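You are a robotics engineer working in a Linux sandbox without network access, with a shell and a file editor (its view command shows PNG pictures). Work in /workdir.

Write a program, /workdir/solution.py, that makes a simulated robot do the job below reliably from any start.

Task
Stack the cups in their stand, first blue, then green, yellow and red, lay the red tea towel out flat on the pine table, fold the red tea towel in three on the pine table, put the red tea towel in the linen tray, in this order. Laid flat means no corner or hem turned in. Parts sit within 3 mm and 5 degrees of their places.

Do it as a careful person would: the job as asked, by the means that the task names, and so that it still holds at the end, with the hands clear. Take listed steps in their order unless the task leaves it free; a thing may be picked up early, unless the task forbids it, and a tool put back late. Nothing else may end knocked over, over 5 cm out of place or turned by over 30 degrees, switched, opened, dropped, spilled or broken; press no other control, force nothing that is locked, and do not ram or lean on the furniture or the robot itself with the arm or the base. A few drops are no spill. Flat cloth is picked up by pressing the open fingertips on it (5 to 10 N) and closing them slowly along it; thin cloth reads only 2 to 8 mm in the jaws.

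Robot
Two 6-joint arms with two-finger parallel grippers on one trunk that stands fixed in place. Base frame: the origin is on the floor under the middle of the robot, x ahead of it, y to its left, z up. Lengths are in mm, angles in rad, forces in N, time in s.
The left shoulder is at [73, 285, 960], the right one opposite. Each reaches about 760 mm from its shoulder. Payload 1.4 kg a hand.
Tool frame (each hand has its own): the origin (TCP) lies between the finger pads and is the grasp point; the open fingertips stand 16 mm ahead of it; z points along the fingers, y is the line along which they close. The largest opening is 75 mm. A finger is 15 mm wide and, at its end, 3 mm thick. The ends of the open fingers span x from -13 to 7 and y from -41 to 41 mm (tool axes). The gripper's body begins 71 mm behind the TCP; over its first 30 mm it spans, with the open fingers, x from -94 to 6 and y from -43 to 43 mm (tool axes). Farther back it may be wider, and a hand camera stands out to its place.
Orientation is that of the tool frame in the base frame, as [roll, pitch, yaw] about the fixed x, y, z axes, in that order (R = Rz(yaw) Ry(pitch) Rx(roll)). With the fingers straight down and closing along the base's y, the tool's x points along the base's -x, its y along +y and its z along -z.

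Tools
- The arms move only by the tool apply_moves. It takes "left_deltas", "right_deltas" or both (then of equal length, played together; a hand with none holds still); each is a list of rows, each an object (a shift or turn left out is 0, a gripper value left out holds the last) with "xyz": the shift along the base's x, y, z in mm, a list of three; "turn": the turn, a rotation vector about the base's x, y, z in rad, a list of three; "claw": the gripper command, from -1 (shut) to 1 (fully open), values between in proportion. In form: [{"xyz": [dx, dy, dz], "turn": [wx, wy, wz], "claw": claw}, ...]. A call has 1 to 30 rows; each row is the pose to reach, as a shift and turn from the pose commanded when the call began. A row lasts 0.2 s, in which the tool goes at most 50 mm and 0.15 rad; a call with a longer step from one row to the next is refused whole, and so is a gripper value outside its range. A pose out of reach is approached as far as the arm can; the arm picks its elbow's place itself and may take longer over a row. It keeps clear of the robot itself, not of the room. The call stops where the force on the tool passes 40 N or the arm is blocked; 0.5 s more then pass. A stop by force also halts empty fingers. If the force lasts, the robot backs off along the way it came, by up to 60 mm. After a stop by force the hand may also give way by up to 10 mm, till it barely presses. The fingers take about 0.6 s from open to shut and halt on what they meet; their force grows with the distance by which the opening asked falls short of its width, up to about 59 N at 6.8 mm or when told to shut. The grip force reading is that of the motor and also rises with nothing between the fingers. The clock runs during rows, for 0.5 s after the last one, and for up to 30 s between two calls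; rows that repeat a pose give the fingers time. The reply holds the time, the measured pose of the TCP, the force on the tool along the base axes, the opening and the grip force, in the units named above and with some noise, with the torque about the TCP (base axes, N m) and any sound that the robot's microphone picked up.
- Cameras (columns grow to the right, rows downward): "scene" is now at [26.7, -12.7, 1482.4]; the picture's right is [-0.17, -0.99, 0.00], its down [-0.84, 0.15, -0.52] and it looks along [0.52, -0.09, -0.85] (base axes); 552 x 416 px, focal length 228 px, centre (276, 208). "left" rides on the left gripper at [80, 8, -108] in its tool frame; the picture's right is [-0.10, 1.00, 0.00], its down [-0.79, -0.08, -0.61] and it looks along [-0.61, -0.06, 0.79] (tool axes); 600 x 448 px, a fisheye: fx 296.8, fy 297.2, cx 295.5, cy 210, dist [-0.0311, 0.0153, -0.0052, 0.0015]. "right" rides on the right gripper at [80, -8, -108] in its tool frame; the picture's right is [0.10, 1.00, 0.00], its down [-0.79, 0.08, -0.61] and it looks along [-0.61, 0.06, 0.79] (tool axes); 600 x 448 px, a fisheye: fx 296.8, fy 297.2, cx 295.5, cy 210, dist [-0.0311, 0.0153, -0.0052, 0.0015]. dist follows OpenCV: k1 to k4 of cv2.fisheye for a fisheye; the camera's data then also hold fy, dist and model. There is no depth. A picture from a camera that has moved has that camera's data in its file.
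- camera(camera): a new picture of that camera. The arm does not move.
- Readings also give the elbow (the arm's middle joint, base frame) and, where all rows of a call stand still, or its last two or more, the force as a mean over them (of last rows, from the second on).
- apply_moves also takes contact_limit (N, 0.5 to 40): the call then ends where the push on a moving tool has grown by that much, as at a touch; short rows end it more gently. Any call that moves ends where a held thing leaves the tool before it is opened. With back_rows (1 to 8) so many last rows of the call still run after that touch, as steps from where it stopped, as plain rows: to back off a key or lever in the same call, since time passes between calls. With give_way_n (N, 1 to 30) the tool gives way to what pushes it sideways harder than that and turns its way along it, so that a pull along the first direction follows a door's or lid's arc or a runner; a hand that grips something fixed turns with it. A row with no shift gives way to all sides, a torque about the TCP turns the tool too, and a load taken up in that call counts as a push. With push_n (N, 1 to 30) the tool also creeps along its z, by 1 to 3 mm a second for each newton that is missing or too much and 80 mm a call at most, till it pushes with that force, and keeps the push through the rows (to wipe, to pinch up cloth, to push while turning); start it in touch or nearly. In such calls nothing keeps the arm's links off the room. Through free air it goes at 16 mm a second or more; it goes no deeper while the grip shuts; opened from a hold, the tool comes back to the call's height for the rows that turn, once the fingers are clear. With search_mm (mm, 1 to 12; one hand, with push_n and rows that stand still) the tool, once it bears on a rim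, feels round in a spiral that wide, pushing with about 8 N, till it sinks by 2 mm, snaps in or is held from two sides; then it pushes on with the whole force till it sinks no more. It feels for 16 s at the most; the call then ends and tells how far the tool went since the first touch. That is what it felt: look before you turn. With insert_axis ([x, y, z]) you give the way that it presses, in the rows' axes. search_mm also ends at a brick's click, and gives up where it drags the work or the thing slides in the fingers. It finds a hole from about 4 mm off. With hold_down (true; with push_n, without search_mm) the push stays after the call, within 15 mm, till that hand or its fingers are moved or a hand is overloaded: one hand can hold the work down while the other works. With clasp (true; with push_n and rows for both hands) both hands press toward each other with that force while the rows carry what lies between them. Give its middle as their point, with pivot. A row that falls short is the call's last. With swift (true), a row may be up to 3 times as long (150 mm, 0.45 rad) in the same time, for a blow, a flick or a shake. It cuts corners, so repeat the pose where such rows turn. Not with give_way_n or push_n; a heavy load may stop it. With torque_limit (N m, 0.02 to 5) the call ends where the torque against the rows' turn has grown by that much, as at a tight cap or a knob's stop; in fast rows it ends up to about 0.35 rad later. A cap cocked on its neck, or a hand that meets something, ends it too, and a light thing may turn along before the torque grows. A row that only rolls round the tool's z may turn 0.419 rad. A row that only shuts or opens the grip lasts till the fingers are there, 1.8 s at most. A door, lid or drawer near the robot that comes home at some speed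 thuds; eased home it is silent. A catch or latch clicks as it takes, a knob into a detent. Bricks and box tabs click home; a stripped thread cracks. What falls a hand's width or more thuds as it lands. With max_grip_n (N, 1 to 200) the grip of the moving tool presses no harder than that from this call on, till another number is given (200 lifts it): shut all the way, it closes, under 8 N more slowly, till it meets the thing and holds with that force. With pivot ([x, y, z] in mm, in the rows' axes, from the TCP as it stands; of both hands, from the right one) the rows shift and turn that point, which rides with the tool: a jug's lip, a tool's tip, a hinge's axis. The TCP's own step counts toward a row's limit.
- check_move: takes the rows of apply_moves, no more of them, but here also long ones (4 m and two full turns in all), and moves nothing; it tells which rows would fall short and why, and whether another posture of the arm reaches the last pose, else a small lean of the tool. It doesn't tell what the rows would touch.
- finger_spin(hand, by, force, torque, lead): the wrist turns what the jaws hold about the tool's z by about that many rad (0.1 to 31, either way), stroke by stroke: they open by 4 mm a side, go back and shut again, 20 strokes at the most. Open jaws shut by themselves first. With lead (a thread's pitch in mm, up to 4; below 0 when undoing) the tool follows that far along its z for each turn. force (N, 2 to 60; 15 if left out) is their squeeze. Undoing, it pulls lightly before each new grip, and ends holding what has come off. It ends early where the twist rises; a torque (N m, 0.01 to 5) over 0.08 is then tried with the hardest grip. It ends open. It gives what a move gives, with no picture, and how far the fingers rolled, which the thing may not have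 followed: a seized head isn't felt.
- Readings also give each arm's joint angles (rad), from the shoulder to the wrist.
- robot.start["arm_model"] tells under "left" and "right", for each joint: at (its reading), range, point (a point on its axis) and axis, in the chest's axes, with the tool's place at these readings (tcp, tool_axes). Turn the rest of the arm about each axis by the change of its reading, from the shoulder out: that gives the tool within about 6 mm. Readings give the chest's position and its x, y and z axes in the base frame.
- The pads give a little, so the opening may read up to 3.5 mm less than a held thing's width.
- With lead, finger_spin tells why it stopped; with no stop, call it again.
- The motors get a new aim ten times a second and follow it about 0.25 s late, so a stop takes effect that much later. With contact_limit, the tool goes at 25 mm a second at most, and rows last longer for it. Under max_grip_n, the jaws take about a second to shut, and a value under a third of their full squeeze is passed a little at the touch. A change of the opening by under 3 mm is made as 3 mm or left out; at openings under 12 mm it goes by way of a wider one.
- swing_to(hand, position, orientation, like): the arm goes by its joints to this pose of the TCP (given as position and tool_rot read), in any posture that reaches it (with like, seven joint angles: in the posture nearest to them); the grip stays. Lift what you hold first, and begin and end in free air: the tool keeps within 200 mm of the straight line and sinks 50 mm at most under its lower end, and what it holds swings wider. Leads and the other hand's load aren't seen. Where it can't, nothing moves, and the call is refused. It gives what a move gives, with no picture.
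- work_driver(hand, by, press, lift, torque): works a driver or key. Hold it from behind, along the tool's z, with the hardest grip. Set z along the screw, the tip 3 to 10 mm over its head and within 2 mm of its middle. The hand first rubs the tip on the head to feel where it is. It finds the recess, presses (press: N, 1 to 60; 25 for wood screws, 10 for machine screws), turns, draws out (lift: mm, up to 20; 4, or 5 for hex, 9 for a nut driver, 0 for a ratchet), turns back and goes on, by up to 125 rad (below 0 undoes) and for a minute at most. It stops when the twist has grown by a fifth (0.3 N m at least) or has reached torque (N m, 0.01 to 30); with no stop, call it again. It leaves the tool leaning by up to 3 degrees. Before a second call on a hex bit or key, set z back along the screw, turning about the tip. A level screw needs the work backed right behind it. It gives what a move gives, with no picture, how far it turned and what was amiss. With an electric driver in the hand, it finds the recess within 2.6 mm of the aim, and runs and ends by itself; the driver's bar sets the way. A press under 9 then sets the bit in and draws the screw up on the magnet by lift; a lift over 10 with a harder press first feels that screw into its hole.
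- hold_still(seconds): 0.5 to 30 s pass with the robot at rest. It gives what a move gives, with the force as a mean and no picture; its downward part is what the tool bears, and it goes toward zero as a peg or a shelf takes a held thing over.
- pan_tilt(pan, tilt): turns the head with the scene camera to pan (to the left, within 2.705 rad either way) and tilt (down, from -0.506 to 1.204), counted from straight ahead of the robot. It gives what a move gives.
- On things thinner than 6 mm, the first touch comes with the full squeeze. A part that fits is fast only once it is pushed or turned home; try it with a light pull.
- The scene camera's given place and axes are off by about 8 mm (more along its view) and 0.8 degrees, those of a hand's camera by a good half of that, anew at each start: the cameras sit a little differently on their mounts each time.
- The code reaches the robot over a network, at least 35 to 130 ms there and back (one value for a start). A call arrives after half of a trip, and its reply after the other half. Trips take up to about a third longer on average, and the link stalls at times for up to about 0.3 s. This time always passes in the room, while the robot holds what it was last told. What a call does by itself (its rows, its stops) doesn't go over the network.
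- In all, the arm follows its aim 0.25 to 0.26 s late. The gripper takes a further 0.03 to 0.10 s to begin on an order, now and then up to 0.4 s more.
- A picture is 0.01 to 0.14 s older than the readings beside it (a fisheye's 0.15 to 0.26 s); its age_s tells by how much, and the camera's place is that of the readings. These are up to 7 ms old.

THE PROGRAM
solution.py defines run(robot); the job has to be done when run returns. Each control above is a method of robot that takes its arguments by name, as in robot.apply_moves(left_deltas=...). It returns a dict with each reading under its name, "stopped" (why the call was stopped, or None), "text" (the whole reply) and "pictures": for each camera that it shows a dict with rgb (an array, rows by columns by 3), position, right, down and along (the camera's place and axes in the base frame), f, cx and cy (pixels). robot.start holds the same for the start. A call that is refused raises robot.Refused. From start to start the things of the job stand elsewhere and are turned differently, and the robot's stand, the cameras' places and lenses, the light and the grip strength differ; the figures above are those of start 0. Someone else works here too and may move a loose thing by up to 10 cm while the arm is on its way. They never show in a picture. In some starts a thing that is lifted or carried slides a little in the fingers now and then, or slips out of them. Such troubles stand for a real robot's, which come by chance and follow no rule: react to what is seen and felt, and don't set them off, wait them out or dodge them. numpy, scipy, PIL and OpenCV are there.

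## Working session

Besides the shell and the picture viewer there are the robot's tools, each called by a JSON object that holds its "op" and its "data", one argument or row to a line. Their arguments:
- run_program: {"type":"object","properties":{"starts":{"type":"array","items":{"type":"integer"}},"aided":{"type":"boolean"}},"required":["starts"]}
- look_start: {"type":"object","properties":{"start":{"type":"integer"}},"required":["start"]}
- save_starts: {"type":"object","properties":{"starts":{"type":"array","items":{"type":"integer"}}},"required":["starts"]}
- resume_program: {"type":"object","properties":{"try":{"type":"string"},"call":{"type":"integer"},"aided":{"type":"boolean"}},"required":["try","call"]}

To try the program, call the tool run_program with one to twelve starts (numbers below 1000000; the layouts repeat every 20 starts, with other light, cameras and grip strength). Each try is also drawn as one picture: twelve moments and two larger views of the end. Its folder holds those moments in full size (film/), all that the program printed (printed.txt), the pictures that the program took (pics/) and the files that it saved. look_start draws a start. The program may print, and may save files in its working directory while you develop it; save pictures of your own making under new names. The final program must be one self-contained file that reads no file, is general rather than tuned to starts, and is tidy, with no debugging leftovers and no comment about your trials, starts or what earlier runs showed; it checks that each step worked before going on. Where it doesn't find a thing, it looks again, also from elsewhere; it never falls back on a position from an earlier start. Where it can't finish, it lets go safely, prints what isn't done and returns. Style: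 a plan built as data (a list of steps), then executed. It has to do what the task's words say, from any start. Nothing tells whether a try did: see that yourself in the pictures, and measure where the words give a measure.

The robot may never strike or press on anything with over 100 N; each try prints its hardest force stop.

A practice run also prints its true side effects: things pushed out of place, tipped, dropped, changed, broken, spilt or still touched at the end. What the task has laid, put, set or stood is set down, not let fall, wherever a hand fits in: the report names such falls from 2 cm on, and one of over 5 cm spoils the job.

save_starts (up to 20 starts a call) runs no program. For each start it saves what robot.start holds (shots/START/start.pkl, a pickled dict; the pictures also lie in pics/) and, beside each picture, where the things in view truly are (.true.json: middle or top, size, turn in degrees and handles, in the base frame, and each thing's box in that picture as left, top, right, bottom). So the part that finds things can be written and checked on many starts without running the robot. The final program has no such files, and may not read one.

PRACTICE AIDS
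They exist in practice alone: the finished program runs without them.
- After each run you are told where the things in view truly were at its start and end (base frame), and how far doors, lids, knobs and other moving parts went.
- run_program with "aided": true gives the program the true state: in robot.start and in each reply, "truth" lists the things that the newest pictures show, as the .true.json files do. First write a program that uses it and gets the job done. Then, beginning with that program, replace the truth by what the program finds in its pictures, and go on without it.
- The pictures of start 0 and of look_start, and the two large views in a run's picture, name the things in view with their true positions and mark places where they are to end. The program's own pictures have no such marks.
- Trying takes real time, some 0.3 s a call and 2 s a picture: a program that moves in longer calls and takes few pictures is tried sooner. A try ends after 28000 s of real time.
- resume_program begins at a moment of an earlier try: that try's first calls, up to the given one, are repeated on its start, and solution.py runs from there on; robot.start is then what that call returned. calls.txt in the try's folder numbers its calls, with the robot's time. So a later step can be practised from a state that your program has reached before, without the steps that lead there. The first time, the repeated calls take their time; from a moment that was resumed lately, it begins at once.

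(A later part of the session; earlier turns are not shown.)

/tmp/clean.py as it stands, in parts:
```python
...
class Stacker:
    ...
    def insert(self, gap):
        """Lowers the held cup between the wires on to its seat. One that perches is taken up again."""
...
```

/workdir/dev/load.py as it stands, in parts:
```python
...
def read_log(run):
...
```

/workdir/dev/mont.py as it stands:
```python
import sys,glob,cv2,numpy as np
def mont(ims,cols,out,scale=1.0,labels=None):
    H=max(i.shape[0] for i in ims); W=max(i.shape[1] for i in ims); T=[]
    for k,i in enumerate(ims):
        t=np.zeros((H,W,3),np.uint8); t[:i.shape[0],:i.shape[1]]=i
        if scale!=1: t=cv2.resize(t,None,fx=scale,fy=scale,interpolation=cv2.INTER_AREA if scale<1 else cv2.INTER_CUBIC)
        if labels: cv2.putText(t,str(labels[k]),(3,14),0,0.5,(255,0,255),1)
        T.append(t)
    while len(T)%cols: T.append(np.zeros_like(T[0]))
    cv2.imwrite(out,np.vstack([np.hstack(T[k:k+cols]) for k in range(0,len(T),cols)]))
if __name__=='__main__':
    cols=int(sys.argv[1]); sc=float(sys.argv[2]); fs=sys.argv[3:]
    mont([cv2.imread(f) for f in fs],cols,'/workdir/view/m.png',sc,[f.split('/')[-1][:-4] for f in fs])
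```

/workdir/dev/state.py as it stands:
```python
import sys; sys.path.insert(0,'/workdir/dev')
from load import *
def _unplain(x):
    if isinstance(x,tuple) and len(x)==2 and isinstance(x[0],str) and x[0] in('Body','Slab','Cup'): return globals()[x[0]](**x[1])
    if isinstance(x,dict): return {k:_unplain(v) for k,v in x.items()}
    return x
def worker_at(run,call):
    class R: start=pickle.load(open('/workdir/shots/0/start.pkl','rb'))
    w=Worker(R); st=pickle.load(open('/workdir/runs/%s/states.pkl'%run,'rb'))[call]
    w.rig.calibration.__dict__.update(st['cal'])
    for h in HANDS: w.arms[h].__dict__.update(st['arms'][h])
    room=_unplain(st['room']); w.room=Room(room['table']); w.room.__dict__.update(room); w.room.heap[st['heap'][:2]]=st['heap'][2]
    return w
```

View /workdir/runs/042_start152/film.png

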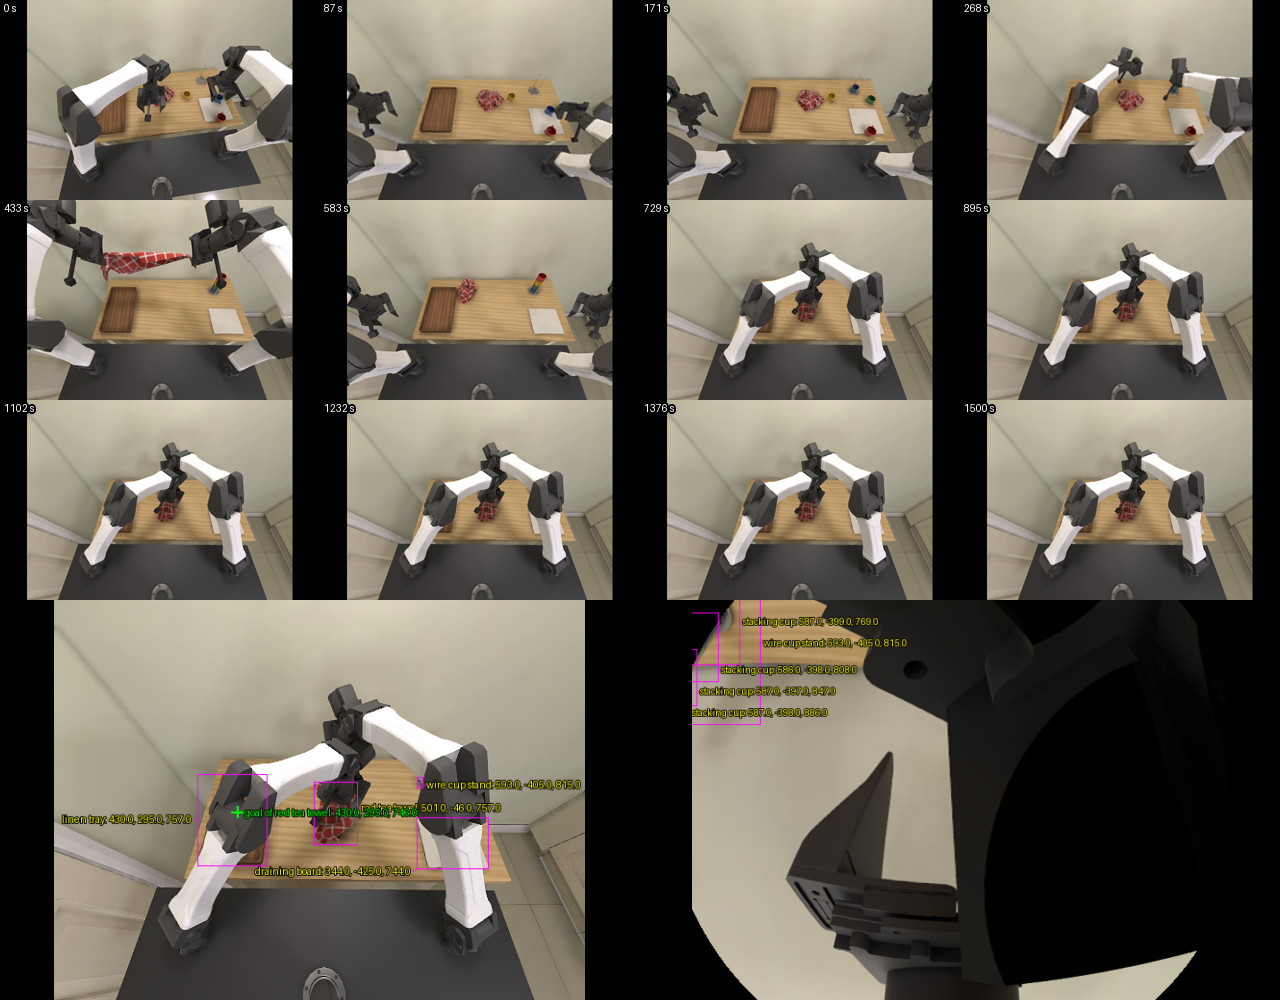

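```bash
cd /workdir; cat src/f_motion.py src/g_worker.py; ls runs/042_start152; sed -n '205,222p' runs/042_start152/calls.txt | cut -c1-400
```

```text
# ---------------------------------------------------------------- motion

ROW_SHIFT, ROW_TURN, CALL_ROWS = 48.0, 0.145, 30


def reading(reply, hand):
    return (np.array(reply[hand + "_position"], float),
            Rotation.from_euler("xyz", reply[hand + "_tool_rot"]).as_matrix())


class Arm:
    """One arm's state. Joint angles are as read; poses are in the world."""

    def __init__(self, hand, reply, calibration):
        self.hand, self.calibration = hand, calibration
        self.aim = reading(reply, hand)
        self.lag = {1: JOINT_FRICTION.copy(), -1: -JOINT_FRICTION}
        self.claw = 1.0
        self.yaw = inverse(hand, *self.aim)[0]
        self.read(reply)
        self.goal = self.q

    def drag(self, motor, play):
        """The arm follows the shoulder's upright joint only once the play in it is used up."""
        self.yaw = np.clip(self.yaw, motor - play, motor + play)

    def read(self, reply):
        self.reading = reading(reply, self.hand)
        self.q = inverse(self.hand, *self.reading)
        self.drag(self.q[0], SHOULDER_PLAY)
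        self.q[0] = self.yaw
        self.opening = float(reply[self.hand + "_opening"])
        self.force = np.array(reply[self.hand + "_contact_force"], float)

    def pose_at(self, q):
        return self.calibration.pose(self.hand, q)

    @property
    def pose(self):
        return self.pose_at(self.q)

    def solve(self, pose):
        return self.calibration.readings(self.hand, pose)

    def reaches(self, pose, margin=0.03):
        return joint_margin(self.solve(pose)) > margin

    def line(self, poses, step):
        """Joint angles along straight lines through the poses, from where the arm was last sent."""
        track, last = [], self.pose_at(self.goal)
        for pose in poses:
            count = max(length(pose[0] - last[0]) / step, length(turn_of(pose[1] @ last[1].T)) * 250 / step)
            track += [self.solve(between(last, pose, t)) for t in np.linspace(0, 1, int(count) + 2)[1:]]
            last = pose
        return track

    def aims(self, track):
        """Joint aims that make the joints follow the track in spite of their friction."""
        aims, at, way = [], self.q.copy(), np.zeros(6)
        lead = inverse(self.hand, *self.aim) - self.q
        for q in track:
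            moves = np.abs(q - at) > 0.0006
            way = np.where(moves, np.sign(q - at), way)
            at = np.where(moves, q, at)
            lead = np.where(way > 0, self.lag[1], np.where(way < 0, self.lag[-1], lead))
            aims.append(np.clip(at + lead, JOINT_LOW - [0, 0, 0.1, 0, 0, 0] + 0.004, JOINT_HIGH - 0.004))
        return aims, way

    def learn(self, way):
        """Updates each joint's lag from where it came to rest."""
        lag = inverse(self.hand, *self.aim) - self.q
        for sign in (1, -1):
            change = np.where(way == sign, np.clip(lag - self.lag[sign], -0.015, 0.015), 0)
            self.lag[sign] = np.clip(self.lag[sign] + change, -0.06, 0.06)
            self.lag[-sign] = self.lag[-sign] + 0.5 * change
        middle = (self.lag[1] + self.lag[-1]) / 2
        half = np.clip((self.lag[1] - self.lag[-1]) / 2, 0.4 * JOINT_FRICTION, 2.2 * JOINT_FRICTION)
        self.lag = {1: middle + half, -1: middle - half}


class Rig:
    """The robot: moves in world poses and takes calibrated pictures."""

    def __init__(self, robot):
        self.robot = robot
        self.calibration = Calibration()
        self.arms = {hand: Arm(hand, robot.start, self.calibration) for hand in HANDS}
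        self.stopped = None

    def read(self, reply):
        for arm in self.arms.values():
            arm.read(reply)
        self.stopped = reply["stopped"]

    def look(self, name):
        picture = self.robot.camera(camera=name)["pictures"][name]
        return self.calibration.finish(View(name, picture, self.arms.get(name)))

    def send(self, aims, claws=None, **options):
        """Plays lists of joint aims, one list for each hand that moves. False if it was cut short."""
        count = max(map(len, aims.values()))
        poses = {h: [self.arms[h].aim] + [forward(h, a[min(i, len(a) - 1)]) for i in range(count)]
                 for h, a in aims.items()}
        rows = []
        for i in range(count):
            parts = max(max(length(p[i + 1][0] - p[i][0]) / ROW_SHIFT,
                            length(turn_of(p[i + 1][1] @ p[i][1].T)) / ROW_TURN) for p in poses.values())
            for share in np.linspace(0, 1, int(parts) + 2)[1:]:
                rows.append({h: (between(p[i], p[i + 1], share),
                                 claws[h][min(i, len(claws[h]) - 1)] if claws and h in claws else None)
                             for h, p in poses.items()})
        for first in range(0, len(rows), CALL_ROWS):
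            if not self.call(rows[first:first + CALL_ROWS], options):
                return False
        return True

    def call(self, rows, options):
        deltas = {}
        for hand in rows[0]:
            for row in rows:
                self.arms[hand].drag(inverse(hand, *row[hand][0])[0], JOINT_FRICTION[0])
            position, axes = self.arms[hand].aim
            deltas[hand + "_deltas"] = [
                {"xyz": (pose[0] - position).tolist(), "turn": turn_of(pose[1] @ axes.T).tolist(),
                 **({} if claw is None else {"claw": float(claw)})} for pose, claw in (row[hand] for row in rows)]
        reply = self.robot.apply_moves(**deltas, **options)
        self.read(reply)
        short = False
        for hand, (pose, claw) in rows[-1].items():
            arm = self.arms[hand]
            arm.aim, arm.claw = pose, arm.claw if claw is None else claw
            short = short or np.abs(inverse(hand, *pose) - arm.q).max() > 0.2
        for hand in rows[0]:
            if self.stopped or short or hand + " hand out of reach" in reply["text"]:
                self.resume(self.arms[hand])
        return not (self.stopped or short)

    def resume(self, arm):
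        """After a stop or a row that fell short the robot's own aim is unknown:
        a swing to where the arm is sets it anew."""
        position, axes = arm.reading
        arm.aim, arm.goal = (position, axes), arm.q
        stopped = self.stopped
        try:
            self.read(self.robot.swing_to(hand=arm.hand, position=position.tolist(),
                                          orientation=Rotation.from_matrix(axes).as_euler("xyz").tolist()))
        except self.robot.Refused:
            pass
        self.stopped = stopped

    def follow(self, tracks, claws=None, free=True):
        """Moves along joint tracks; free tells that nothing but friction holds the hands back."""
        planned = {hand: self.arms[hand].aims(track + track[-1:]) for hand, track in tracks.items()}
        for hand, track in tracks.items():
            self.arms[hand].goal = track[-1]
        done = self.send({hand: aims for hand, (aims, _) in planned.items()}, claws)
        if done and free:
            for hand, (_, way) in planned.items():
                self.arms[hand].learn(way)
        return done

    def move(self, hand, *poses, step=28.0, claw=None, free=True):
        """Straight lines through the poses, step mm a row."""
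        return self.follow({hand: self.arms[hand].line(poses, step)}, None if claw is None else {hand: [claw]}, free)

    def settle(self, hand, tolerance=1.2, tries=3):
        """Corrects what friction left between the arm and its goal."""
        arm = self.arms[hand]
        for _ in range(tries):
            (position, axes), (goal, goal_axes) = arm.pose, arm.pose_at(arm.goal)
            if length(position - goal) < tolerance and length(turn_of(axes @ goal_axes.T)) < 0.008 * tolerance:
                return
            self.follow({hand: [arm.goal]})


# ---------------------------------------------------------------- looking round and getting about

SURVEY = (((300, -330, 1000), 0, 15), ((340, -290, 875), 0, 25), ((330, -300, 1120), 0, 40), ((470, -300, 990), 0, 48),
          ((390, -260, 975), 55, 20), ((370, -380, 975), -50, 15), ((300, -170, 975), 20, 0), ((255, -290, 975), 0, 0))
OUTLOOKS = ((0, 0, 0), (10, 60, 35), (-30, -50, 60))
PARK = ((250, -450, 980), -35, 12)
LIMB = 42.0 * np.array([[0, 0, -1], [0.8, 0, -0.6], [-0.8, 0, -0.6], [0, 0.8, -0.6], [0, -0.8, -0.6]])


def sided(hand, position, yaw, lean):
    """A pose given for the right hand, in degrees, or its mirror image for the left."""
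    side = 1 if hand == "right" else -1
    return np.array(position, float) * [1, side, 1], tool(side * deg(yaw), deg(lean))


def shifted(pose, shift):
    return pose[0] + shift, pose[1]


def within_reach(arm, pose):
    """Joint angles for a pose; one that is too far off is drawn in towards the shoulder."""
    q, inward = arm.solve(pose), unit(level(SHOULDER[arm.hand] - pose[0]))
    if q[2] < JOINT_LOW[2] + 0.04:
        far, near = 0.0, 256.0
        while near - far > 1:
            middle = (far + near) / 2
            far, near = (middle, near) if arm.solve(shifted(pose, middle * inward))[2] < JOINT_LOW[2] + 0.04 else (far, middle)
        q = arm.solve(shifted(pose, near * inward))
    return np.clip(q, JOINT_LOW + 0.04, JOINT_HIGH - 0.04)


def joint_line(hand, start, end):
    way = length(forward(hand, end)[0] - forward(hand, start)[0])
    return list(np.linspace(start, end, int(max(np.abs(end - start).max() / 0.11, way / 36)) + 2)[1:])


class Worker:
    """Keeps track of the room and takes the hands through it."""

    def __init__(self, robot):
        self.rig = Rig(robot)
        self.arms = self.rig.arms
        self.room = None

    def tour(self, poses, outlook):
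        """Pictures of both hands' cameras from poses that lie above everything on the table,
        moved by the outlook, and last one of the scene camera with the hands parked."""
        views = []
        for pose in [(np.add(position, outlook), yaw, lean) for position, yaw, lean in poses] + [PARK]:
            goals = {hand: within_reach(arm, sided(hand, *pose)) for hand, arm in self.arms.items()}
            self.rig.follow({hand: joint_line(hand, self.arms[hand].goal, q) for hand, q in goals.items()})
            views += [self.rig.look(hand) for hand in HANDS]
        return views + [self.rig.look("scene")]

    def calibrate(self):
        """Finds the table, corrects arms and cameras against it, and takes stock of what is on it."""
        self.rig.read(self.rig.robot.pan_tilt(pan=0.0, tilt=1.02))
        for outlook in OUTLOOKS:
            views = self.tour(SURVEY, outlook)
            table = best_rectangle(views[-1], views[-1].features(), np.array([510.0, 0.0]), (420, 720), TABLE_HALF,
                                   TABLE_Z, deg(np.arange(-8, 8.1, 1)))
            agree = self.rig.calibration.solve(views, table)
            trace("AGREE", *agree.values())
            if min(agree.values()) > 0.2:
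                break
        else:
            raise Failure("the cameras do not agree on the table")
        self.room = Room(table)
        if self.take_stock(views):
            self.search(OUTLOOKS[::-1])

    def take_stock(self, views):
        """Finds all things in the views of a tour; returns the names of those that are not seen."""
        room, table = self.room, self.room.table
        room.board = find_board(views[-1], table) or room.board
        tray = first(find_tray(view, table, 0.7 if view.fisheye else 0.4) for view in views[::-1])
        room.tray = tray or room.tray
        cups = {colour: find_cup(colour, views, table) for colour in CUP_CHROMA if colour not in room.stacked}
        hidden = [cup.world(CUP_BODY) for cup in cups.values() if cup]
        stand = first(find_stand(views, table, hidden, list(CUP_CHROMA)[:len(room.stacked) + more]) for more in (0, 1))
        if stand:
            room.move_stand(stand)
            for colour in list(cups)[:1]:
                if shows_cup(views, colour, room.seat(0, seat_height(len(room.stacked))).position):
                    room.stacked[colour] = min(range(4), key=lambda gap: room.seat(gap, 0).axes[0, 0])
                    del cups[colour]
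        room.cups = {colour: cup for colour, cup in cups.items() if cup}
        room.find_heap(views)
        for colour, cup in room.cups.items(): trace("found", colour, cup, cup.sure)
        trace("STOCK", room.stand, list(room.stacked))
        things = {"tray": tray, "stand": stand, **{colour + " cup": cup for colour, cup in cups.items()}}
        return [name for name, thing in things.items() if thing is None]

    def search(self, outlooks=OUTLOOKS):
        """Finds all things anew, looking from other places too where one of them is not seen."""
        for outlook in outlooks:
            self.park()
            missing = self.take_stock(self.tour(SURVEY[3:], outlook))
            if not missing:
                return
        raise Failure("not to be seen: " + ", ".join(missing))

    def stand_moves(self, view):
        """None if the scene camera shows the stand in its place, else the spots where it may be now."""
        room = self.room
        spots = stand_spots([view], room.table, list(room.stacked))
        trace("standspots", np.array([spot - room.stand.position for spot in spots]))
        away = unit(level(room.stand.position - view.position))
        shifts = [level(spot - room.stand.position) for spot in spots]
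        return None if any(length(shift - 0.45 * (shift @ away) * away) < 17 for shift in shifts) else spots

    def all_in_place(self):
        """Whether the scene camera shows the loose cups, the heap and the stand where they are thought to be."""
        room, view = self.room, self.rig.look("scene")
        room.board = find_board(view, room.table) or room.board
        heap = room.grid[room.heap > 0] + room.heap[room.heap > 0][:, None] / 2 * UP
        return (all([shows_cup([view], colour, upright(cup).position, 0.42) for colour, cup in room.cups.items()])
                and view.look(cloth_mask(view), heap).sum() > 0.7 * len(heap) and self.stand_moves(view) is None)

    def follow_stock(self, view):
        """Follows, with the scene camera, the tray, the board and the pile of cups."""
        room = self.room
        room.tray = find_tray(view, room.table, 0.85) or room.tray
        room.board = find_board(view, room.table) or room.board
        spots = self.stand_moves(view)
        if room.stacked and spots:
            room.move_stand(replace(room.stand, position=spots[0]))

    def body_points(self, hand, q, points):
        """World points of the hand, of what it holds (points, in tool axes) and of the forearm."""
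        elbow, wrist, centre = chain(hand, q)[0][2:5] + self.rig.calibration.shift[hand]
        arm = np.vstack([np.linspace(centre, wrist, 4), np.linspace(wrist, elbow, 10)])
        return np.vstack([carried(self.arms[hand].pose_at(q), points), (arm[:, None] + LIMB).reshape(-1, 3)])

    def fits(self, hand, pose, heights, points, gap=4.0, margin=0.07):
        """Whether the hand reaches a pose and has room there."""
        q = self.arms[hand].solve(pose)
        return joint_margin(q) > margin and self.room.clearance(heights, self.body_points(hand, q, points)) > gap

    def route(self, hand, pose, without=(), load=None, wary=True):
        """Joint track that rises, crosses as low as is clear, and comes down on the pose."""
        arm = self.arms[hand]
        heights, points = self.room.heights(without, 16.0, wary), hand_points(75.0)
        points = points if load is None else np.vstack([points, load])
        ends = arm.pose_at(arm.goal), pose
        for top in np.arange(min(end[0][2] for end in ends), 1150, 12.0):
            lifts = [[within_reach(arm, (at_height(position, z), axes))
                      for z in np.linspace(position[2], max(position[2], top), int(max(top - position[2], 0) / 24) + 2)]
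                     for position, axes in ends]
            across = [lifts[0][-1]] + joint_line(hand, lifts[0][-1], lifts[1][-1])
            fine = np.linspace(across[0], across[-1], 3 * len(across))
            if all(self.room.clearance(heights, self.body_points(hand, q, points)) > 12 for q in fine):
                return lifts[0][1:] + across + lifts[1][::-1]
        raise Failure("no free way for the %s hand" % hand)

    def travel(self, hand, pose, claw=None, **options):
        track = self.route(hand, pose, **options)
        if not self.rig.follow({hand: track + track[-1:]}, None if claw is None else {hand: [claw]}):
            raise Slip("the %s hand was stopped on its way" % hand)

    def park(self, hands=HANDS):
        """Takes the open hands out of the scene camera's view of the table."""
        for _ in range(3):
            away = [hand for hand in hands if length(self.arms[hand].pose[0] - sided(hand, *PARK)[0]) > 30]
            if away:
                self.rig.follow({hand: self.route(hand, sided(hand, *PARK)) for hand in away}, {hand: [1.0] for hand in away})

    def grip(self, hand, claw, force=200.0):
        """Works the fingers with the arm at rest; returns the opening."""
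        self.rig.call([{hand: (self.arms[hand].aim, claw)}] * 3, {"max_grip_n": force})
        return self.arms[hand].opening
cal2.pkl
calls.txt
film
film.png
log.pk2
pics
printed.txt
solution.py
states.pkl
t033_see.jpg
t041_see.jpg
t045_see.jpg
t047_see.jpg
t054_both.jpg
t058_side.jpg
t060_side.jpg
t071_see.jpg
t073_see.jpg
t080_see.jpg
t084_see.jpg
t086_see.jpg
t094_both.jpg
t097_side.jpg
t100_side.jpg
t110_see.jpg
t112_see.jpg
t118_both.jpg
t122_side.jpg
t132_see.jpg
t140_see.jpg
t144_see.jpg
t146_see.jpg
t153_both.jpg
t155_both.jpg
t158_side.jpg
t160_side.jpg
t162_side.jpg
trace.txt
205 443.8 s apply_moves
206 448.0 s apply_moves
207 450.5 s apply_moves
208 456.5 s apply_moves
209 456.6 s camera
210 461.3 s apply_moves
211 461.4 s camera
212 462.3 s apply_moves
213 463.1 s swing_to
214 464.0 s apply_moves
215 464.8 s swing_to
216 465.6 s apply_moves
217 466.4 s swing_to
218 467.5 s apply_moves
219 468.3 s apply_moves
220 469.1 s swing_to
221 470.5 s apply_moves
222 471.4 s apply_moves
```

```bash
cd /workdir; cat dev/harness.py; cat dev/load.py | head -40; cat dev/oor.py
```

```text
import pickle as _pk, os as _os, copy as _copy, sys as _sys, traceback as _tb
np.set_printoptions(precision=2,suppress=True,linewidth=200)
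SPY=[None]
def _plain(x):
    if isinstance(x,(Body,Slab)): return (type(x).__name__,{k:_plain(v) for k,v in x.__dict__.items()})
    if isinstance(x,dict): return {k:_plain(v) for k,v in x.items()}
    return _copy.deepcopy(x)
def _unplain(x):
    if isinstance(x,tuple) and len(x)==2 and isinstance(x[0],str) and x[0] in('Body','Slab','Cup'): return globals()[x[0]](**x[1])
    if isinstance(x,dict): return {k:_unplain(v) for k,v in x.items()}
    return x
class Spy:
    """dev only: records every call, and the worker's state after it"""
    def __init__(s,robot):
        s._r=robot; s.start=robot.start; s.Refused=robot.Refused; s.log=open('log.pk2','wb'); _pk.dump((0,'start',{},robot.start),s.log); s.limit=1e9; s.n=0; s.truth=robot.start.get('truth'); s.w=None; s.states={}; s.extra={}
        SPY[0]=s; s.file=open('trace.txt','w'); s.clock=0
    def snap(s):
        w=s.w
        if w is None or w.room is None: return
        s.states[s.n]=dict(cal=_plain(w.rig.calibration.__dict__),arms={h:_plain({k:v for k,v in a.__dict__.items() if k!='calibration'}) for h,a in w.arms.items()},
            room=_plain({k:v for k,v in w.room.__dict__.items() if k not in('grid','heap')}),heap=tuple(i.astype(np.int16) for i in np.nonzero(w.room.heap))+(w.room.heap[w.room.heap>0].astype(np.uint8),),extra=_plain(s.extra))
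    def __getattr__(s,name):
        f=getattr(s._r,name)
        def call(**kw):
            s.snap(); s.n+=1
            
            if s.clock>s.limit: raise KeyboardInterrupt
            r=f(**kw); _pk.dump((s.n,name,kw,r),s.log); s.clock=r.get('clock',s.clock)
            if r.get('truth') and r.get('pictures'): s.truth=r['truth']
            if r.get('stopped'): trace('[stopped]',r['stopped'][:150])
            return r
        return call
    def save(s):
        s.snap(); s.log.close(); _pk.dump(s.states,open('states.pkl','wb')); s.file.close()
        if s.w and s.w.room: _pk.dump((s.w.rig.calibration.__dict__,s.w.room.table.__dict__),open('cal2.pkl','wb'))
def begin(robot,run=None,call=None):
    spy=Spy(robot)
    if run: spy.start=_pk.load(open('/workdir/runs/013_start12/log.pkl','rb'))[0][2] if 'left_position' not in robot.start else robot.start
    w=spy.w=Worker(spy)
    if run:
        st=_pk.load(open('/workdir/runs/%s/states.pkl'%run,'rb'))[call]; spy.n=call; spy.extra=_unplain(st['extra'])
        w.rig.calibration.__dict__.update(st['cal'])
        for h in HANDS: w.arms[h].__dict__.update(st['arms'][h])
        room=_unplain(st['room']); w.room=Room(room['table']); w.room.__dict__.update(room); w.room.heap[st['heap'][:2]]=st['heap'][2]
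    return spy,w
def guarded(spy,f):
    try: f()
    except Failure as e: print('FAIL',e); trace('FAIL',e)
    except KeyboardInterrupt: print('TIME LIMIT'); trace('FAIL','time limit')
    except Exception: print(_tb.format_exc()[-1500:])
    finally:
        import resource; trace('END','MB',resource.getrusage(resource.RUSAGE_SELF).ru_maxrss//1024,'cpu',resource.getrusage(resource.RUSAGE_SELF).ru_utime); spy.save()
def T(name): return [t for t in SPY[0].truth or [] if name in t['name']]
def err(rig,h):
    a=rig.arms[h]; p,R=a.pose; g,G=a.pose_at(a.goal)
    return 'pos %s err %s rot %s F %s open %.1f'%(p.round(1),(p-g).round(1),np.degrees(turn_of(R@G.T)).round(1),a.force,a.opening)
def _dots(im,px,col,s=1,o=(0,0),r=1):
    for u in (np.asarray(px).reshape(-1,2)-o+.5)*s-.5:
        if np.all(np.abs(u)<5000): cv2.circle(im,tuple(np.round(u*8).astype(int)),int(r*8),col,-1,cv2.LINE_AA,3)
def _b(b): return '%s y%.0f t%.1f m%.2f'%(b.position.round(1),np.degrees(b.yaw),np.degrees(b.tilt),b.match)
def trace(tag,*a):
    n=SPY[0].n if SPY[0] else 0
    views=[x for x in a if isinstance(x,View)]
    print(n,'%.0fs'%SPY[0].clock,tag,*[_b(x) if isinstance(x,Body) else (str(x.round(1)).replace('\n','') if isinstance(x,np.ndarray) else round(x,2) if isinstance(x,float) else x) for x in a if not isinstance(x,View)],file=SPY[0].file,flush=True)
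    if views and tag=='side':
        v=views[0]; B=[x for x in a if isinstance(x,Body)]; c=np.round(v.project(B[1].position+75*UP)).astype(int); o=np.clip(c-[70,110],0,[460,228])
        im=cv2.resize(v.rgb[o[1]:o[1]+220,o[0]:o[0]+140,::-1],None,fx=3,fy=3,interpolation=cv2.INTER_CUBIC)
        _dots(im,outline(v,B[0].world(CUP_BODY),30)[1],(255,255,255),3,o); _dots(im,v.project(B[1].world(wire_points(np.arange(151,0,-12.)))),(255,0,255),3,o)
        cv2.imwrite('t%03d_side.jpg'%n,im[::-1,::-1])
    if views and tag in('see','both'):
        v=views[0]; im=cv2.resize(v.rgb[...,::-1],None,fx=2,fy=2,interpolation=cv2.INTER_CUBIC); B=[x for x in a if isinstance(x,Body)]
        _dots(im,outline(v,B[1].world(CUP_BODY),40)[1],(255,255,255),2); _dots(im,v.project(B[1].world(HANDLE_LINE)),(255,0,255),2); _dots(im,v.project(B[1].world(CUP_MOUTH[::3])),(255,255,0),2)
        if tag=='both': _dots(im,v.project(B[3].world(wire_points(np.arange(151,0,-10.)))),(255,0,255),2); _dots(im,v.project(B[3].world(STAND_DISC[:48:2])),(255,0,0),2)
        cv2.imwrite('t%03d_%s.jpg'%(n,tag),im[:600,200:1000])
START=int((_os.getcwd().split('start')[-1]).split('_')[0]) if 'start' in _os.getcwd() else int(_os.environ.get('V',0))
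FAKE='fake' in _sys.argv[0]
def truth_text():
    t=T('towel') if SPY[0] else None
    if not t: return ''
    t=t[0]; c=np.array(t['own_corners'],float)
    return 'TRUE %.2f top %d %s sides %s'%(t['lies_open'],t['top_z'],str(c.round().astype(int).tolist()).replace(' ',''),length(c-np.roll(c,-1,0)).round().astype(int))
import glob,sys
sys.path.insert(0,'/workdir/dev')
for _f in sorted(glob.glob('/workdir/src/*.py')): exec(compile(open(_f).read(),_f,'exec'))
import pickle,json,time
from mont import mont
np.set_printoptions(precision=2,suppress=True,linewidth=200)
def read_pose(r,h): return np.array(r[h+'_position'],float),Rotation.from_euler('xyz',r[h+'_tool_rot']).as_matrix()
def dots(im,px,col=(255,255,0),s=1,o=(0,0),r=1):
    for u in (np.asarray(px).reshape(-1,2)-o+.5)*s-.5:
        if np.all(np.abs(u)<5000): cv2.circle(im,tuple(np.round(u*8).astype(int)),int(r*8),col,-1,cv2.LINE_AA,3)
def crop(v,c,w,s):
    x,y=np.clip(np.round(c),0,[599,447]).astype(int); im=cv2.copyMakeBorder(v.rgb[...,::-1],w,w+60,w,w+60,0)[y:y+2*w,x:x+2*w]
    return cv2.resize(im,None,fx=s,fy=s,interpolation=cv2.INTER_CUBIC),(x-w,y-w)
TR=[]; LOUD=[False]
def trace(*a):
    TR.append(a)
    if LOUD[0]: print(*[('%s y%.0f t%.1f m%.2f'%(x.position.round(1),np.degrees(x.yaw),np.degrees(x.tilt),x.match) if isinstance(x,Body) else x) for x in a if not isinstance(x,View)])
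def read_log(run):
    import os
    if os.path.exists('/workdir/runs/%s/log.pkl'%run): return pickle.load(open('/workdir/runs/%s/log.pkl'%run,'rb'))
    f=open('/workdir/runs/%s/log.pk2'%run,'rb'); log=[]
    while True:
        try: e=pickle.load(f)
        except Exception: return log
        if e[0]>len(log): log=log+[None]*(e[0]-len(log))
        log.append(e[1:])
def load_views(run,upto=None):
    """all pictures of a logged run as uncalibrated Views (with .truth, .idx)"""
    log=read_log(run); V=[]; arms=None
    for i,e in enumerate(log):
        if e is None: continue
        n,kw,r=e
        if arms is None: cal=Calibration(); arms={h:Arm(h,r,cal) for h in HANDS}
        if 'left_position' in r:
            for h in HANDS:
                a=arms[h]
                for row in kw.get(h+'_deltas',[]): a.drag(inverse(h,a.aim[0]+row['xyz'],rot(row['turn'])@a.aim[1])[0],JOINT_FRICTION[0])
                if kw.get(h+'_deltas'): a.aim=(a.aim[0]+row['xyz'],rot(row['turn'])@a.aim[1])
                a.read(r)
                if n=='swing_to' and kw['hand']==h: a.aim=a.reading
import sys,re; sys.path.insert(0,'/workdir/dev')
from state import *
for d in sorted(sum([glob.glob('runs/%s_*'%p) for p in sys.argv[1:]],[])):
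    run=d.split('/')[-1]
    try: log=read_log(run)
    except Exception: continue
    for n,e in enumerate(log):
        if e and 'out of reach' in e[2].get('text',''):
            for line in e[2]['text'].split('\n'):
                if 'out of reach' in line:
                    rows=max(len(v) for k,v in e[1].items() if 'deltas' in k)
                    print(run,n,rows,line.replace('hand out of reach, approached as far as the arm can','')[:190])
```

```bash
cd /workdir; cat > /tmp/t.py <<'E'
import sys; sys.path.insert(0,'/workdir/dev')
from state import *
log=read_log('042_start152')
for n in list(range(207,216))+list(range(300,306))+list(range(355,384)):
    e=log[n]
    if e[0]=='camera': continue
    r=e[2]
    t=[l for l in r['text'].split('\n') if not any(l.startswith(k) for k in ('clock','left_','right_','chest','head'))]
    print(n,e[0],{k:len(v) for k,v in e[1].items() if 'deltas' in k},np.round(r['left_position']),np.round(r['right_position']),r['stopped'],' | '.join(t)[:330])
E
python3 /tmp/t.py
```

```text
207 apply_moves {'left_deltas': 8} [ 267.  -94. 1264.] [ 251. -446.  972.] None left joints allow a turn about the tool's z of: [2.443, -1.745]
208 apply_moves {'left_deltas': 25} [582. 120. 948.] [ 251. -445.  971.] None left joints allow a turn about the tool's z of: [2.443, -1.571]
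210 apply_moves {'right_deltas': 20} [582. 121. 948.] [410.  25. 852.] None right joints allow a turn about the tool's z of: [1.745, 0.0]
212 apply_moves {'right_deltas': 3} [582. 121. 948.] [413.  28. 851.] None right hand out of reach, approached as far as the arm can: row 1 (row 1: the arm would meet the other arm; short by 20.0 mm and 0.017 rad) | right joints allow a turn about the tool's z of: [1.745, 0.0]
213 swing_to {} [582. 121. 948.] [413.  28. 851.] None 
214 apply_moves {'right_deltas': 8} [582. 121. 947.] [414.  30. 850.] None right hand out of reach, approached as far as the arm can: row 1 (row 1: the arm would meet the other arm; short by 7.0 mm and 0.0 rad) | right joints allow a turn about the tool's z of: [1.745, 0.0]
215 swing_to {} [582. 121. 947.] [414.  29. 850.] None 
301 apply_moves {'left_deltas': 19} [342.  -7. 859.] [585. -71. 942.] None left joints allow a turn about the tool's z of: [2.443, -1.571]
303 apply_moves {'left_deltas': 3} [346.  -6. 842.] [585. -71. 941.] None left hand out of reach, approached as far as the arm can: row 1 (row 1: the arm would meet the other arm; short by 8.0 mm and 0.0 rad) | left joints allow a turn about the tool's z of: [0.0, -1.745]
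304 swing_to {} [345.  -7. 842.] [585. -71. 941.] None 
305 apply_moves {'left_deltas': 7} [347.  -8. 842.] [585. -71. 941.] None left hand out of reach, approached as far as the arm can: row 1 (row 1: the arm would meet the other arm; short by 10.0 mm and 0.0 rad) | left joints allow a turn about the tool's z of: [2.443, -1.745]
355 apply_moves {'left_deltas': 6} [368. -24. 833.] [588. -74. 938.] None left hand out of reach, approached as far as the arm can: row 1 (row 1: the arm would meet the other arm; short by 17.0 mm and 0.017 rad) | left joints allow a turn about the tool's z of: [0.0, -1.745]
356 swing_to {} [367. -24. 832.] [588. -74. 938.] None 
357 apply_moves {'left_deltas': 2} [367. -24. 833.] [588. -74. 938.] None left joints allow a turn about the tool's z of: [2.443, -1.745]
358 apply_moves {'left_deltas': 6} [367. -23. 876.] [588. -74. 938.] None left hand out of reach, approached as far as the arm can: row 3 (row 3: the arm would meet the other arm; short by 19.0 mm and 0.0 rad) | left joints allow a turn about the tool's z of: [2.443, -1.571]Traceback (most recent call last):
  File "/tmp/t.py", line 6, in <module>
    if e[0]=='camera': continue
       ~^^^
TypeError: 'NoneType' object is not subscriptable
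```

```bash
cd /workdir; python3 dev/oor.py 042 | grep -v start152 | cut -c1-250 | head -70
```

```text
042_start153 285 19 left : row 16 (row 16: the arm would meet the other arm; short by 11.0 mm and 0.0 rad)
042_start153 288 3 left : row 1 (row 1: the arm would meet the other arm; short by 5.0 mm and 0.0 rad)
042_start159 178 3 right : row 1 (row 1: the arm can't take that pose from this posture; short by 0.0 mm and 0.07 rad)
042_start169 527 3 left : row 2 (row 2: the arm would meet the other arm; short by 15.0 mm and 0.035 rad)
042_start169 529 6 left : row 1 (row 1: the arm would meet the other arm; short by 4.0 mm and 0.0 rad)
042_start169 531 5 left : row 1 (row 1: the arm would meet the other arm; short by 22.0 mm and 0.017 rad)
042_start169 537 4 left : row 1 (row 1: the arm would meet the other arm; short by 5.0 mm and 0.017 rad)
042_start169 540 8 left : row 6 (row 6: the arm would meet the other arm; short by 6.0 mm and 0.0 rad)
042_start169 544 3 left : row 2 (row 2: the arm would meet the other arm; short by 18.0 mm and 0.052 rad)
042_start169 547 4 left : row 1 (row 1: the arm would meet the other arm; short by 3.0 mm and 0.017 rad)
042_start169 551 4 left : row 3 (row 3: the arm would meet the other arm; short by 18.0 mm and 0.017 rad)
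042_start180 524 4 left : row 1 (row 1: the arm would meet the other arm; short by 16.0 mm and 0.035 rad)
042_start180 527 8 left : row 1 (row 1: the arm would meet the other arm; short by 20.0 mm and 0.035 rad)
042_start180 529 9 left : row 1 (row 1: the arm would meet the other arm; short by 16.0 mm and 0.017 rad)
042_start180 536 4 left : row 1 (row 1: the arm would meet the other arm; short by 8.0 mm and 0.017 rad)
042_start180 580 4 left : row 1 (row 1: the arm would meet the other arm; short by 4.0 mm and 0.0 rad)
042_start180 582 30 right : row 10 (row 10: the arm would meet the other arm; short by 12.0 mm and 0.052 rad)
042_start180 585 21 right : row 3 (row 3: the arm would meet the other arm; short by 4.0 mm and 0.087 rad)
042_start180 588 19 right : row 2 (row 2: the arm would meet the other arm; short by 3.0 mm and 0.07 rad)
```

```bash
cd /workdir; cat > /tmp/t.py <<'E'
import sys; sys.path.insert(0,'/workdir/dev')
from state import *
log=read_log('042_start152')
for n in list(range(355,392)):
    e=log[n]
    if e is None: print(n,'refused'); continue
    if e[0]=='camera': continue
    r=e[2]
    t=[l for l in r['text'].split('\n') if not any(l.startswith(k) for k in ('clock','left_','right_','chest','head')) and 'joints allow' not in l]
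    print(n,e[0],{k:len(v) for k,v in e[1].items() if 'deltas' in k},np.round(r['left_position']),np.round(r['right_position']),r['stopped'],' | '.join(t).replace('hand out of reach, approached as far as the arm can','')[:330])
E
python3 /tmp/t.py; python3 dev/oor.py 031 032 033 034 035 036 037 038 039 040 041 | grep "other arm" | awk '{print $1}' | uniq -c
```

```text
355 apply_moves {'left_deltas': 6} [368. -24. 833.] [588. -74. 938.] None left : row 1 (row 1: the arm would meet the other arm; short by 17.0 mm and 0.017 rad)
356 swing_to {} [367. -24. 832.] [588. -74. 938.] None 
357 apply_moves {'left_deltas': 2} [367. -24. 833.] [588. -74. 938.] None 
358 apply_moves {'left_deltas': 6} [367. -23. 876.] [588. -74. 938.] None left : row 3 (row 3: the arm would meet the other arm; short by 19.0 mm and 0.0 rad)
359 refused
360 apply_moves {'left_deltas': 21} [367. -23. 876.] [588. -74. 938.] None left : row 3 (row 3: the arm would meet the other arm; short by 22.0 mm and 0.035 rad)
361 refused
362 apply_moves {'left_deltas': 21} [368. -23. 877.] [588. -74. 938.] None left : row 3 (row 3: the arm would meet the other arm; short by 26.0 mm and 0.035 rad)
363 refused
364 apply_moves {'left_deltas': 21} [368. -23. 877.] [588. -74. 938.] None left : row 3 (row 3: the arm would meet the other arm; short by 26.0 mm and 0.035 rad)
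365 refused
366 apply_moves {'right_deltas': 15} [368. -23. 877.] [570. -64. 950.] None right : row 2 (row 2: the arm would meet the other arm; short by 22.0 mm and 0.052 rad)
367 refused
368 apply_moves {'right_deltas': 11} [368. -24. 877.] [570. -64. 950.] None right : row 1 (row 1: the arm would meet the other arm; short by 24.0 mm and 0.052 rad)
369 refused
370 apply_moves {'right_deltas': 11} [367. -22. 878.] [544. -44. 937.] None right : row 3 (row 3: the arm would meet the other arm; short by 28.0 mm and 0.07 rad) | the left forearm leant on something, up to 5 N
371 swing_to {} [367. -22. 878.] [544. -45. 938.] None 
372 apply_moves {'right_deltas': 2} [367. -22. 878.] [544. -45. 938.] None 
373 apply_moves {'right_deltas': 7} [367. -23. 878.] [543. -44. 938.] None right : row 1 (row 1: the arm would meet the other arm; short by 11.0 mm and 0.035 rad)
374 swing_to {} [367. -23. 878.] [544. -45. 938.] None 
375 apply_moves {'left_deltas': 21, 'right_deltas': 21} [367. -23. 878.] [544. -45. 938.] stopped in row 3 (left hand): the arm was blocked (arm near the other arm); the commanded pose is now the measured one left : row 3 (row 3: the arm would meet the other arm; short by 18.0 mm and 0.035 rad) | right : row 3 (row 3: the arm would meet the other arm; short by 14.0 mm and 0.017 rad) | stops so far: 1 | stopped in row 3 (left hand): the arm was blocked (arm near the other arm); the commanded pose is now the measured one
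376 refused
377 refused
378 apply_moves {'left_deltas': 21, 'right_deltas': 21} [367. -23. 878.] [544. -52. 936.] None left : row 3 (row 3: the arm would meet the other arm; short by 25.0 mm and 0.035 rad) | right : row 3 (row 3: the arm would meet the other arm; short by 14.0 mm and 0.017 rad) | stops so far: 1
379 refused
380 refused
381 apply_moves {'left_deltas': 21, 'right_deltas': 21} [367. -23. 878.] [543. -52. 935.] stopped in row 3 (left hand): the arm was blocked (forearm on the other arm); the commanded pose is now the measured one left : row 3 (row 3: the arm would meet the other arm; short by 19.0 mm and 0.035 rad) | right : row 3 (row 3: the arm would meet the other arm; short by 18.0 mm and 0.017 rad) | stops so far: 2 | stopped in row 3 (left hand): the arm was blocked (forearm on the other arm); the commanded pose is now the measured one
382 refused
383 refused
385 apply_moves {'left_deltas': 7} [367. -23. 878.] [543. -52. 935.] None left : row 3 (row 3: the arm would meet the other arm; short by 23.0 mm and 0.035 rad) | stops so far: 2
386 refused
387 apply_moves {'left_deltas': 5} [368. -23. 878.] [543. -52. 935.] None left : row 1 (row 1: the arm would meet the other arm; short by 18.0 mm and 0.035 rad) | stops so far: 2
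388 refused
389 apply_moves {'left_deltas': 10} [370. -24. 874.] [543. -52. 935.] None left : row 1 (row 1: the arm would meet the other arm; short by 7.0 mm and 0.0 rad) | stops so far: 2
390 refused
391 apply_moves {'left_deltas': 6} [370. -24. 874.] [543. -52. 935.] None left : row 1 (row 1: the arm would meet the other arm; short by 42.0 mm and 0.017 rad) | stops so far: 2
      2 031_start102
      3 031_start104
     31 031_start111
      3 032_start121
      2 032_start127
      2 032_start129
     12 032_start132
     28 032_start134
      1 032_start135
      1 032_start137
      1 032_start139
      1 039_start146
      1 039_start148
      1 039_start151
```

```bash
cd /workdir; cat src/a_geometry.py src/e_room.py
```

```text
"""Stack four cups in their stand, then spread, fold and put away a tea towel.

Lengths are in mm and angles in rad. "World" poses are the robot's readings corrected by a
calibration that the program makes against the table at the start of the job.
"""
from collections import deque
from contextlib import suppress
from dataclasses import dataclass, field, replace
from functools import lru_cache, partial, wraps
from itertools import combinations, product
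from typing import Callable, NamedTuple

import cv2
import numpy as np
from scipy import ndimage
from scipy.optimize import least_squares
from scipy.spatial.distance import cdist
from scipy.spatial.transform import Rotation

HANDS = ("left", "right")
UP = np.array([0.0, 0.0, 1.0])
deg = np.radians


class Failure(Exception):
    """A step could not be done."""


class Slip(Failure):
    """A thing was not where it was thought to be, or did not stay in the fingers; worth another try."""


# ---------------------------------------------------------------- geometry

def rot(vector):
    return cv2.Rodrigues(np.asarray(vector, float))[0]


def rot_z(angle):
    return rot([0.0, 0.0, angle])


def turn_of(matrix):
    return Rotation.from_matrix(matrix).as_rotvec()


def wrap(angle):
    return (angle + np.pi) % (2 * np.pi) - np.pi


def unit(vector):
    vector = np.asarray(vector, float)
    return vector / (np.linalg.norm(vector, axis=-1, keepdims=True) + 1e-12)


def length(vector):
    return np.linalg.norm(vector, axis=-1)


def level(vector):
    return np.asarray(vector, float) * [1, 1, 0]


def heading(angle):
    return np.array([np.cos(angle), np.sin(angle), 0.0])


def bearing(vector):
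    return float(np.arctan2(vector[1], vector[0]))


def at_height(point, z):
    return np.array([point[0], point[1], z], float)


def tool(yaw, lean=0.0):
    """Tool axes with the fingers down, swung by lean towards the heading yaw (camera behind)."""
    return rot_z(yaw) @ rot([0.0, -lean, 0.0]) @ np.diag([-1.0, 1.0, -1.0])


def between(a, b, share):
    """The pose that lies the given share of the way from pose a to pose b."""
    return a[0] + share * (b[0] - a[0]), rot(share * turn_of(b[1] @ a[1].T)) @ a[1]


# ---------------------------------------------------------------- arm kinematics

SHOULDER = {"left": np.array([60.0, 300.0, 960.0]), "right": np.array([60.0, -300.0, 960.0])}
SHOULDER_OUT, UPPER_ARM, FOREARM, FOREARM_BEND = 20.0, 264.0, 252.2, 0.2402
WRIST, HAND_ALONG, HAND_ACROSS = 73.9, 166.4, 44.0
JOINT_LOW = np.array([-2.58, -1.536, 0.42, -1.536, -1.536, -2.059])
JOINT_HIGH = np.array([2.58, 2.059, 3.054, 1.536, 1.536, 2.059])
JOINT_FRICTION = np.array([0.0067, 0.012, 0.012, 0.010, 0.007, 0.006])
SHOULDER_PLAY, EASY_ELBOW = 0.0027, 1.1


def chain(hand, q):
    """Points on the six joint axes, those axes, and the tool's position and axes."""
    out, side = heading(q[0]), heading(q[0] + np.pi / 2)

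    def link(angle):
        return np.sin(angle) * out + np.cos(angle) * UP

    pitch = q[1] + q[2] + q[3]
    shoulder = SHOULDER[hand] + SHOULDER_OUT * out
    elbow = shoulder + UPPER_ARM * link(q[1])
    wrist = elbow + FOREARM * link(q[1] + q[2] - FOREARM_BEND)
    centre = wrist + WRIST * link(pitch)
    level = link(pitch + np.pi / 2)
    z = np.cos(q[4]) * link(pitch) + np.sin(q[4]) * side
    across = np.cos(q[4]) * side - np.sin(q[4]) * link(pitch)
    x = np.cos(q[5]) * level + np.sin(q[5]) * across
    y = np.cos(q[5]) * across - np.sin(q[5]) * level
    points = np.array([SHOULDER[hand], shoulder, elbow, wrist, centre, centre])
    axes = np.array([UP, side, side, side, -level, z])
    return points, axes, centre + HAND_ALONG * z + HAND_ACROSS * x, np.array([x, y, z]).T


def forward(hand, q):
    return chain(hand, q)[2:]


def jacobian(hand, q):
    points, axes, position, _ = chain(hand, q)
    return np.vstack([np.cross(axes, position - points).T, axes.T])


def inverse(hand, position, axes):
    """Joint angles for a tool pose; past the arm's reach the elbow angle runs out of range."""
    centre = position - HAND_ALONG * axes[:, 2] - HAND_ACROSS * axes[:, 0] - SHOULDER[hand]
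    yaw = bearing(centre)
    x, _, z = (rot_z(-yaw) @ axes).T
    pitch = np.arctan2(z[0], z[2]) % (2 * np.pi)
    out = np.hypot(centre[0], centre[1]) - SHOULDER_OUT - WRIST * np.sin(pitch)
    up = centre[2] - WRIST * np.cos(pitch)
    cosine = (out ** 2 + up ** 2 - UPPER_ARM ** 2 - FOREARM ** 2) / (2 * UPPER_ARM * FOREARM)
    bend = np.arccos(np.clip(cosine, -1, 1))
    lift = np.arctan2(out, up) - np.arctan2(FOREARM * np.sin(bend), UPPER_ARM + FOREARM * np.cos(bend))
    level = np.array([np.cos(pitch), 0.0, -np.sin(pitch)])
    swing = np.arcsin(np.clip(z[1], -1, 1))
    across = np.array([-z[1] * np.sin(pitch), np.cos(swing), -z[1] * np.cos(pitch)])
    elbow = bend + FOREARM_BEND
    return np.array([yaw, lift, elbow - max(cosine - 1, 0), pitch - lift - elbow, swing,
                     np.arctan2(x @ across, x @ level)])


def joint_margin(q):
    return float(min((q - JOINT_LOW).min(), (JOINT_HIGH - q).min()))


# ---------------------------------------------------------------- free space

CELL, HEAP_TOP = 4.0, 84.0
MOUNT_FRONT, MOUNT_SIDE, MOUNT_TOP, ROOM_LEFT = 152.0, 440.0, 925.0, 660.0
CUP_HULL = np.vstack([rings(((12, 0), (22, 0), (27, 7), (27, 46), (14, 46)), 36), HANDLE_LINE + [2.5, 0, 2.5]])


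@lru_cache(maxsize=None)
def hand_points(opening):
    """Points all over the hand, in tool axes."""
    points = np.vstack([lattice(part, 10.0) for part in gripper_parts(opening)])
    return points[np.unique(np.round(points / 5), axis=0, return_index=True)[1]]


def carried(pose, points):
    return pose[0] + points @ pose[1].T


def cloth_mask(view):
    """1 where the picture shows red things, the towel's pale stripes included."""
    red = cv2.morphologyEx((redness(view) > 0.2).astype(np.float32), cv2.MORPH_OPEN, np.ones((2, 2), np.uint8))
    size = 15 if view.fisheye else 7
    return cv2.morphologyEx(red, cv2.MORPH_CLOSE, cv2.getStructuringElement(cv2.MORPH_ELLIPSE, (size, size)))


class Room:
    """Where the things on the table are, and the space that they leave for the hands.

    cups holds the loose cups; stacked tells, for those in the stand, the gap that the handle is in."""

    def __init__(self, table):
        self.table, self.board, self.tray, self.stand = table, None, None, None
        self.cups, self.stacked = {}, {}
        self.grid = Slab(np.array([450.0, 0.0]), 0.0, np.array([500.0, 850.0]), TABLE_Z).grid(CELL)
        self.heap = np.zeros(self.grid.shape[:2])

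    def seat(self, gap, height):
        """A cup on the stand's axis with its handle in the given gap between the wires."""
        return Body(at_height(self.stand.position, TABLE_Z + height), rot_z(self.stand.yaw + gap * np.pi / 2))

    def pile(self):
        return {colour: self.seat(gap, seat_height(storey)) for storey, (colour, gap) in enumerate(self.stacked.items())}

    def all_cups(self):
        return {**self.cups, **self.pile()}

    def move_stand(self, stand):
        """Takes over a new place of the stand, unless it only repeats what closer looks have shown."""
        old = self.stand or stand
        turn = wrap(4 * (stand.yaw - old.yaw)) / 4
        moved = length(level(stand.position - old.position)) > 7 or abs(turn) > deg(10)
        self.stand = Body(stand.position, rot_z(old.yaw + turn)) if moved else old

    def cells(self, points):
        index = np.round((points[..., :2] - self.grid[0, 0, :2]) / CELL).astype(int)
        return tuple(np.moveaxis(np.clip(index, 0, np.array(self.heap.shape) - 1), -1, 0))

    def floor(self, points):
        """Height of the table, the board or the tray's floor under points."""
        on_board, in_tray = (slab is not None and slab.outside(points) < 0 for slab in (self.board, self.tray))
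        return np.where(on_board, BOARD_TOP, np.where(in_tray, TRAY_FLOOR, TABLE_Z))

    def heights(self, without=(), margin=8.0, wary=False):
        """Map of how high things stand, each widened by the margin; with wary, wherever the stand
        may have been moved to counts as taken."""
        heights = np.where(self.table.outside(self.grid) < 0, self.floor(self.grid), 0.0)
        heights[self.table.local(self.grid)[..., 0] > TABLE_HALF[0] + 10] = 2000
        heights[self.grid[..., 1] > ROOM_LEFT] = 2000
        heights[(self.grid[..., 0] < MOUNT_FRONT) & (np.abs(self.grid[..., 1]) < MOUNT_SIDE)] = MOUNT_TOP
        if self.tray and "tray" not in without:
            outside = self.tray.outside(self.grid)
            heights[outside < 6] = np.where(outside > -14, TRAY_TOP, TRAY_FLOOR)[outside < 6]
        if "towel" not in without:
            heights = np.maximum(heights, np.where(self.heap > 0, TABLE_Z + self.heap, 0))
        solids = [cup.world(CUP_HULL) for colour, cup in self.cups.items() if colour not in without]
        if self.stand and "stand" not in without:
            solids += [cup.world(CUP_HULL) for cup in self.pile().values()]
            near = length(level(self.grid - self.stand.position)) < (STAND_RADIUS + 100 if wary else STAND_RADIUS - 2)
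            heights[near] = np.maximum(heights[near], TABLE_Z + max(STAND_HEIGHT, seat_height(len(self.stacked)) + 7))
        for points in solids:
            np.maximum.at(heights, self.cells(points), points[:, 2])
        reach = int(round(margin / CELL))
        return cv2.dilate(heights, cv2.getStructuringElement(cv2.MORPH_ELLIPSE, (2 * reach + 1,) * 2))

    def clearance(self, heights, points):
        """How far the points stay above everything."""
        return float((points[..., 2] - heights[self.cells(points)]).min())

    def find_heap(self, views):
        """Carves the towel's heap out of the views, as a map of heights."""
        layers, on_table = np.arange(4.0, HEAP_TOP, 8.0), self.table.outside(self.grid) < 30
        red, seen = np.zeros((2, len(layers), on_table.sum()))
        for view in views:
            clear, cloth = clear_of(view, [cup.world(CUP_HULL) for cup in self.all_cups().values()]), cloth_mask(view)
            for index, height in enumerate(layers):
                pixels = view.project(self.grid[on_table] + height * UP)
                shown = sample(clear, pixels) > 0.99
                red[index] += shown * sample(cloth, pixels)
                seen[index] += shown
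        self.heap[:] = 0
        self.heap[on_table] = (((red > 0.8 * seen) & (seen >= 2)) * (layers[:, None] + 4)).max(0)
        self.heap *= largest(ndimage.binary_opening(self.heap > 0, iterations=2))


def largest(mask):
    """The largest connected part of a mask, its holes filled."""
    labels, count = ndimage.label(mask)
    if not count:
        return mask > 0
    return ndimage.binary_fill_holes(labels == 1 + np.bincount(labels.ravel())[1:].argmax())
```

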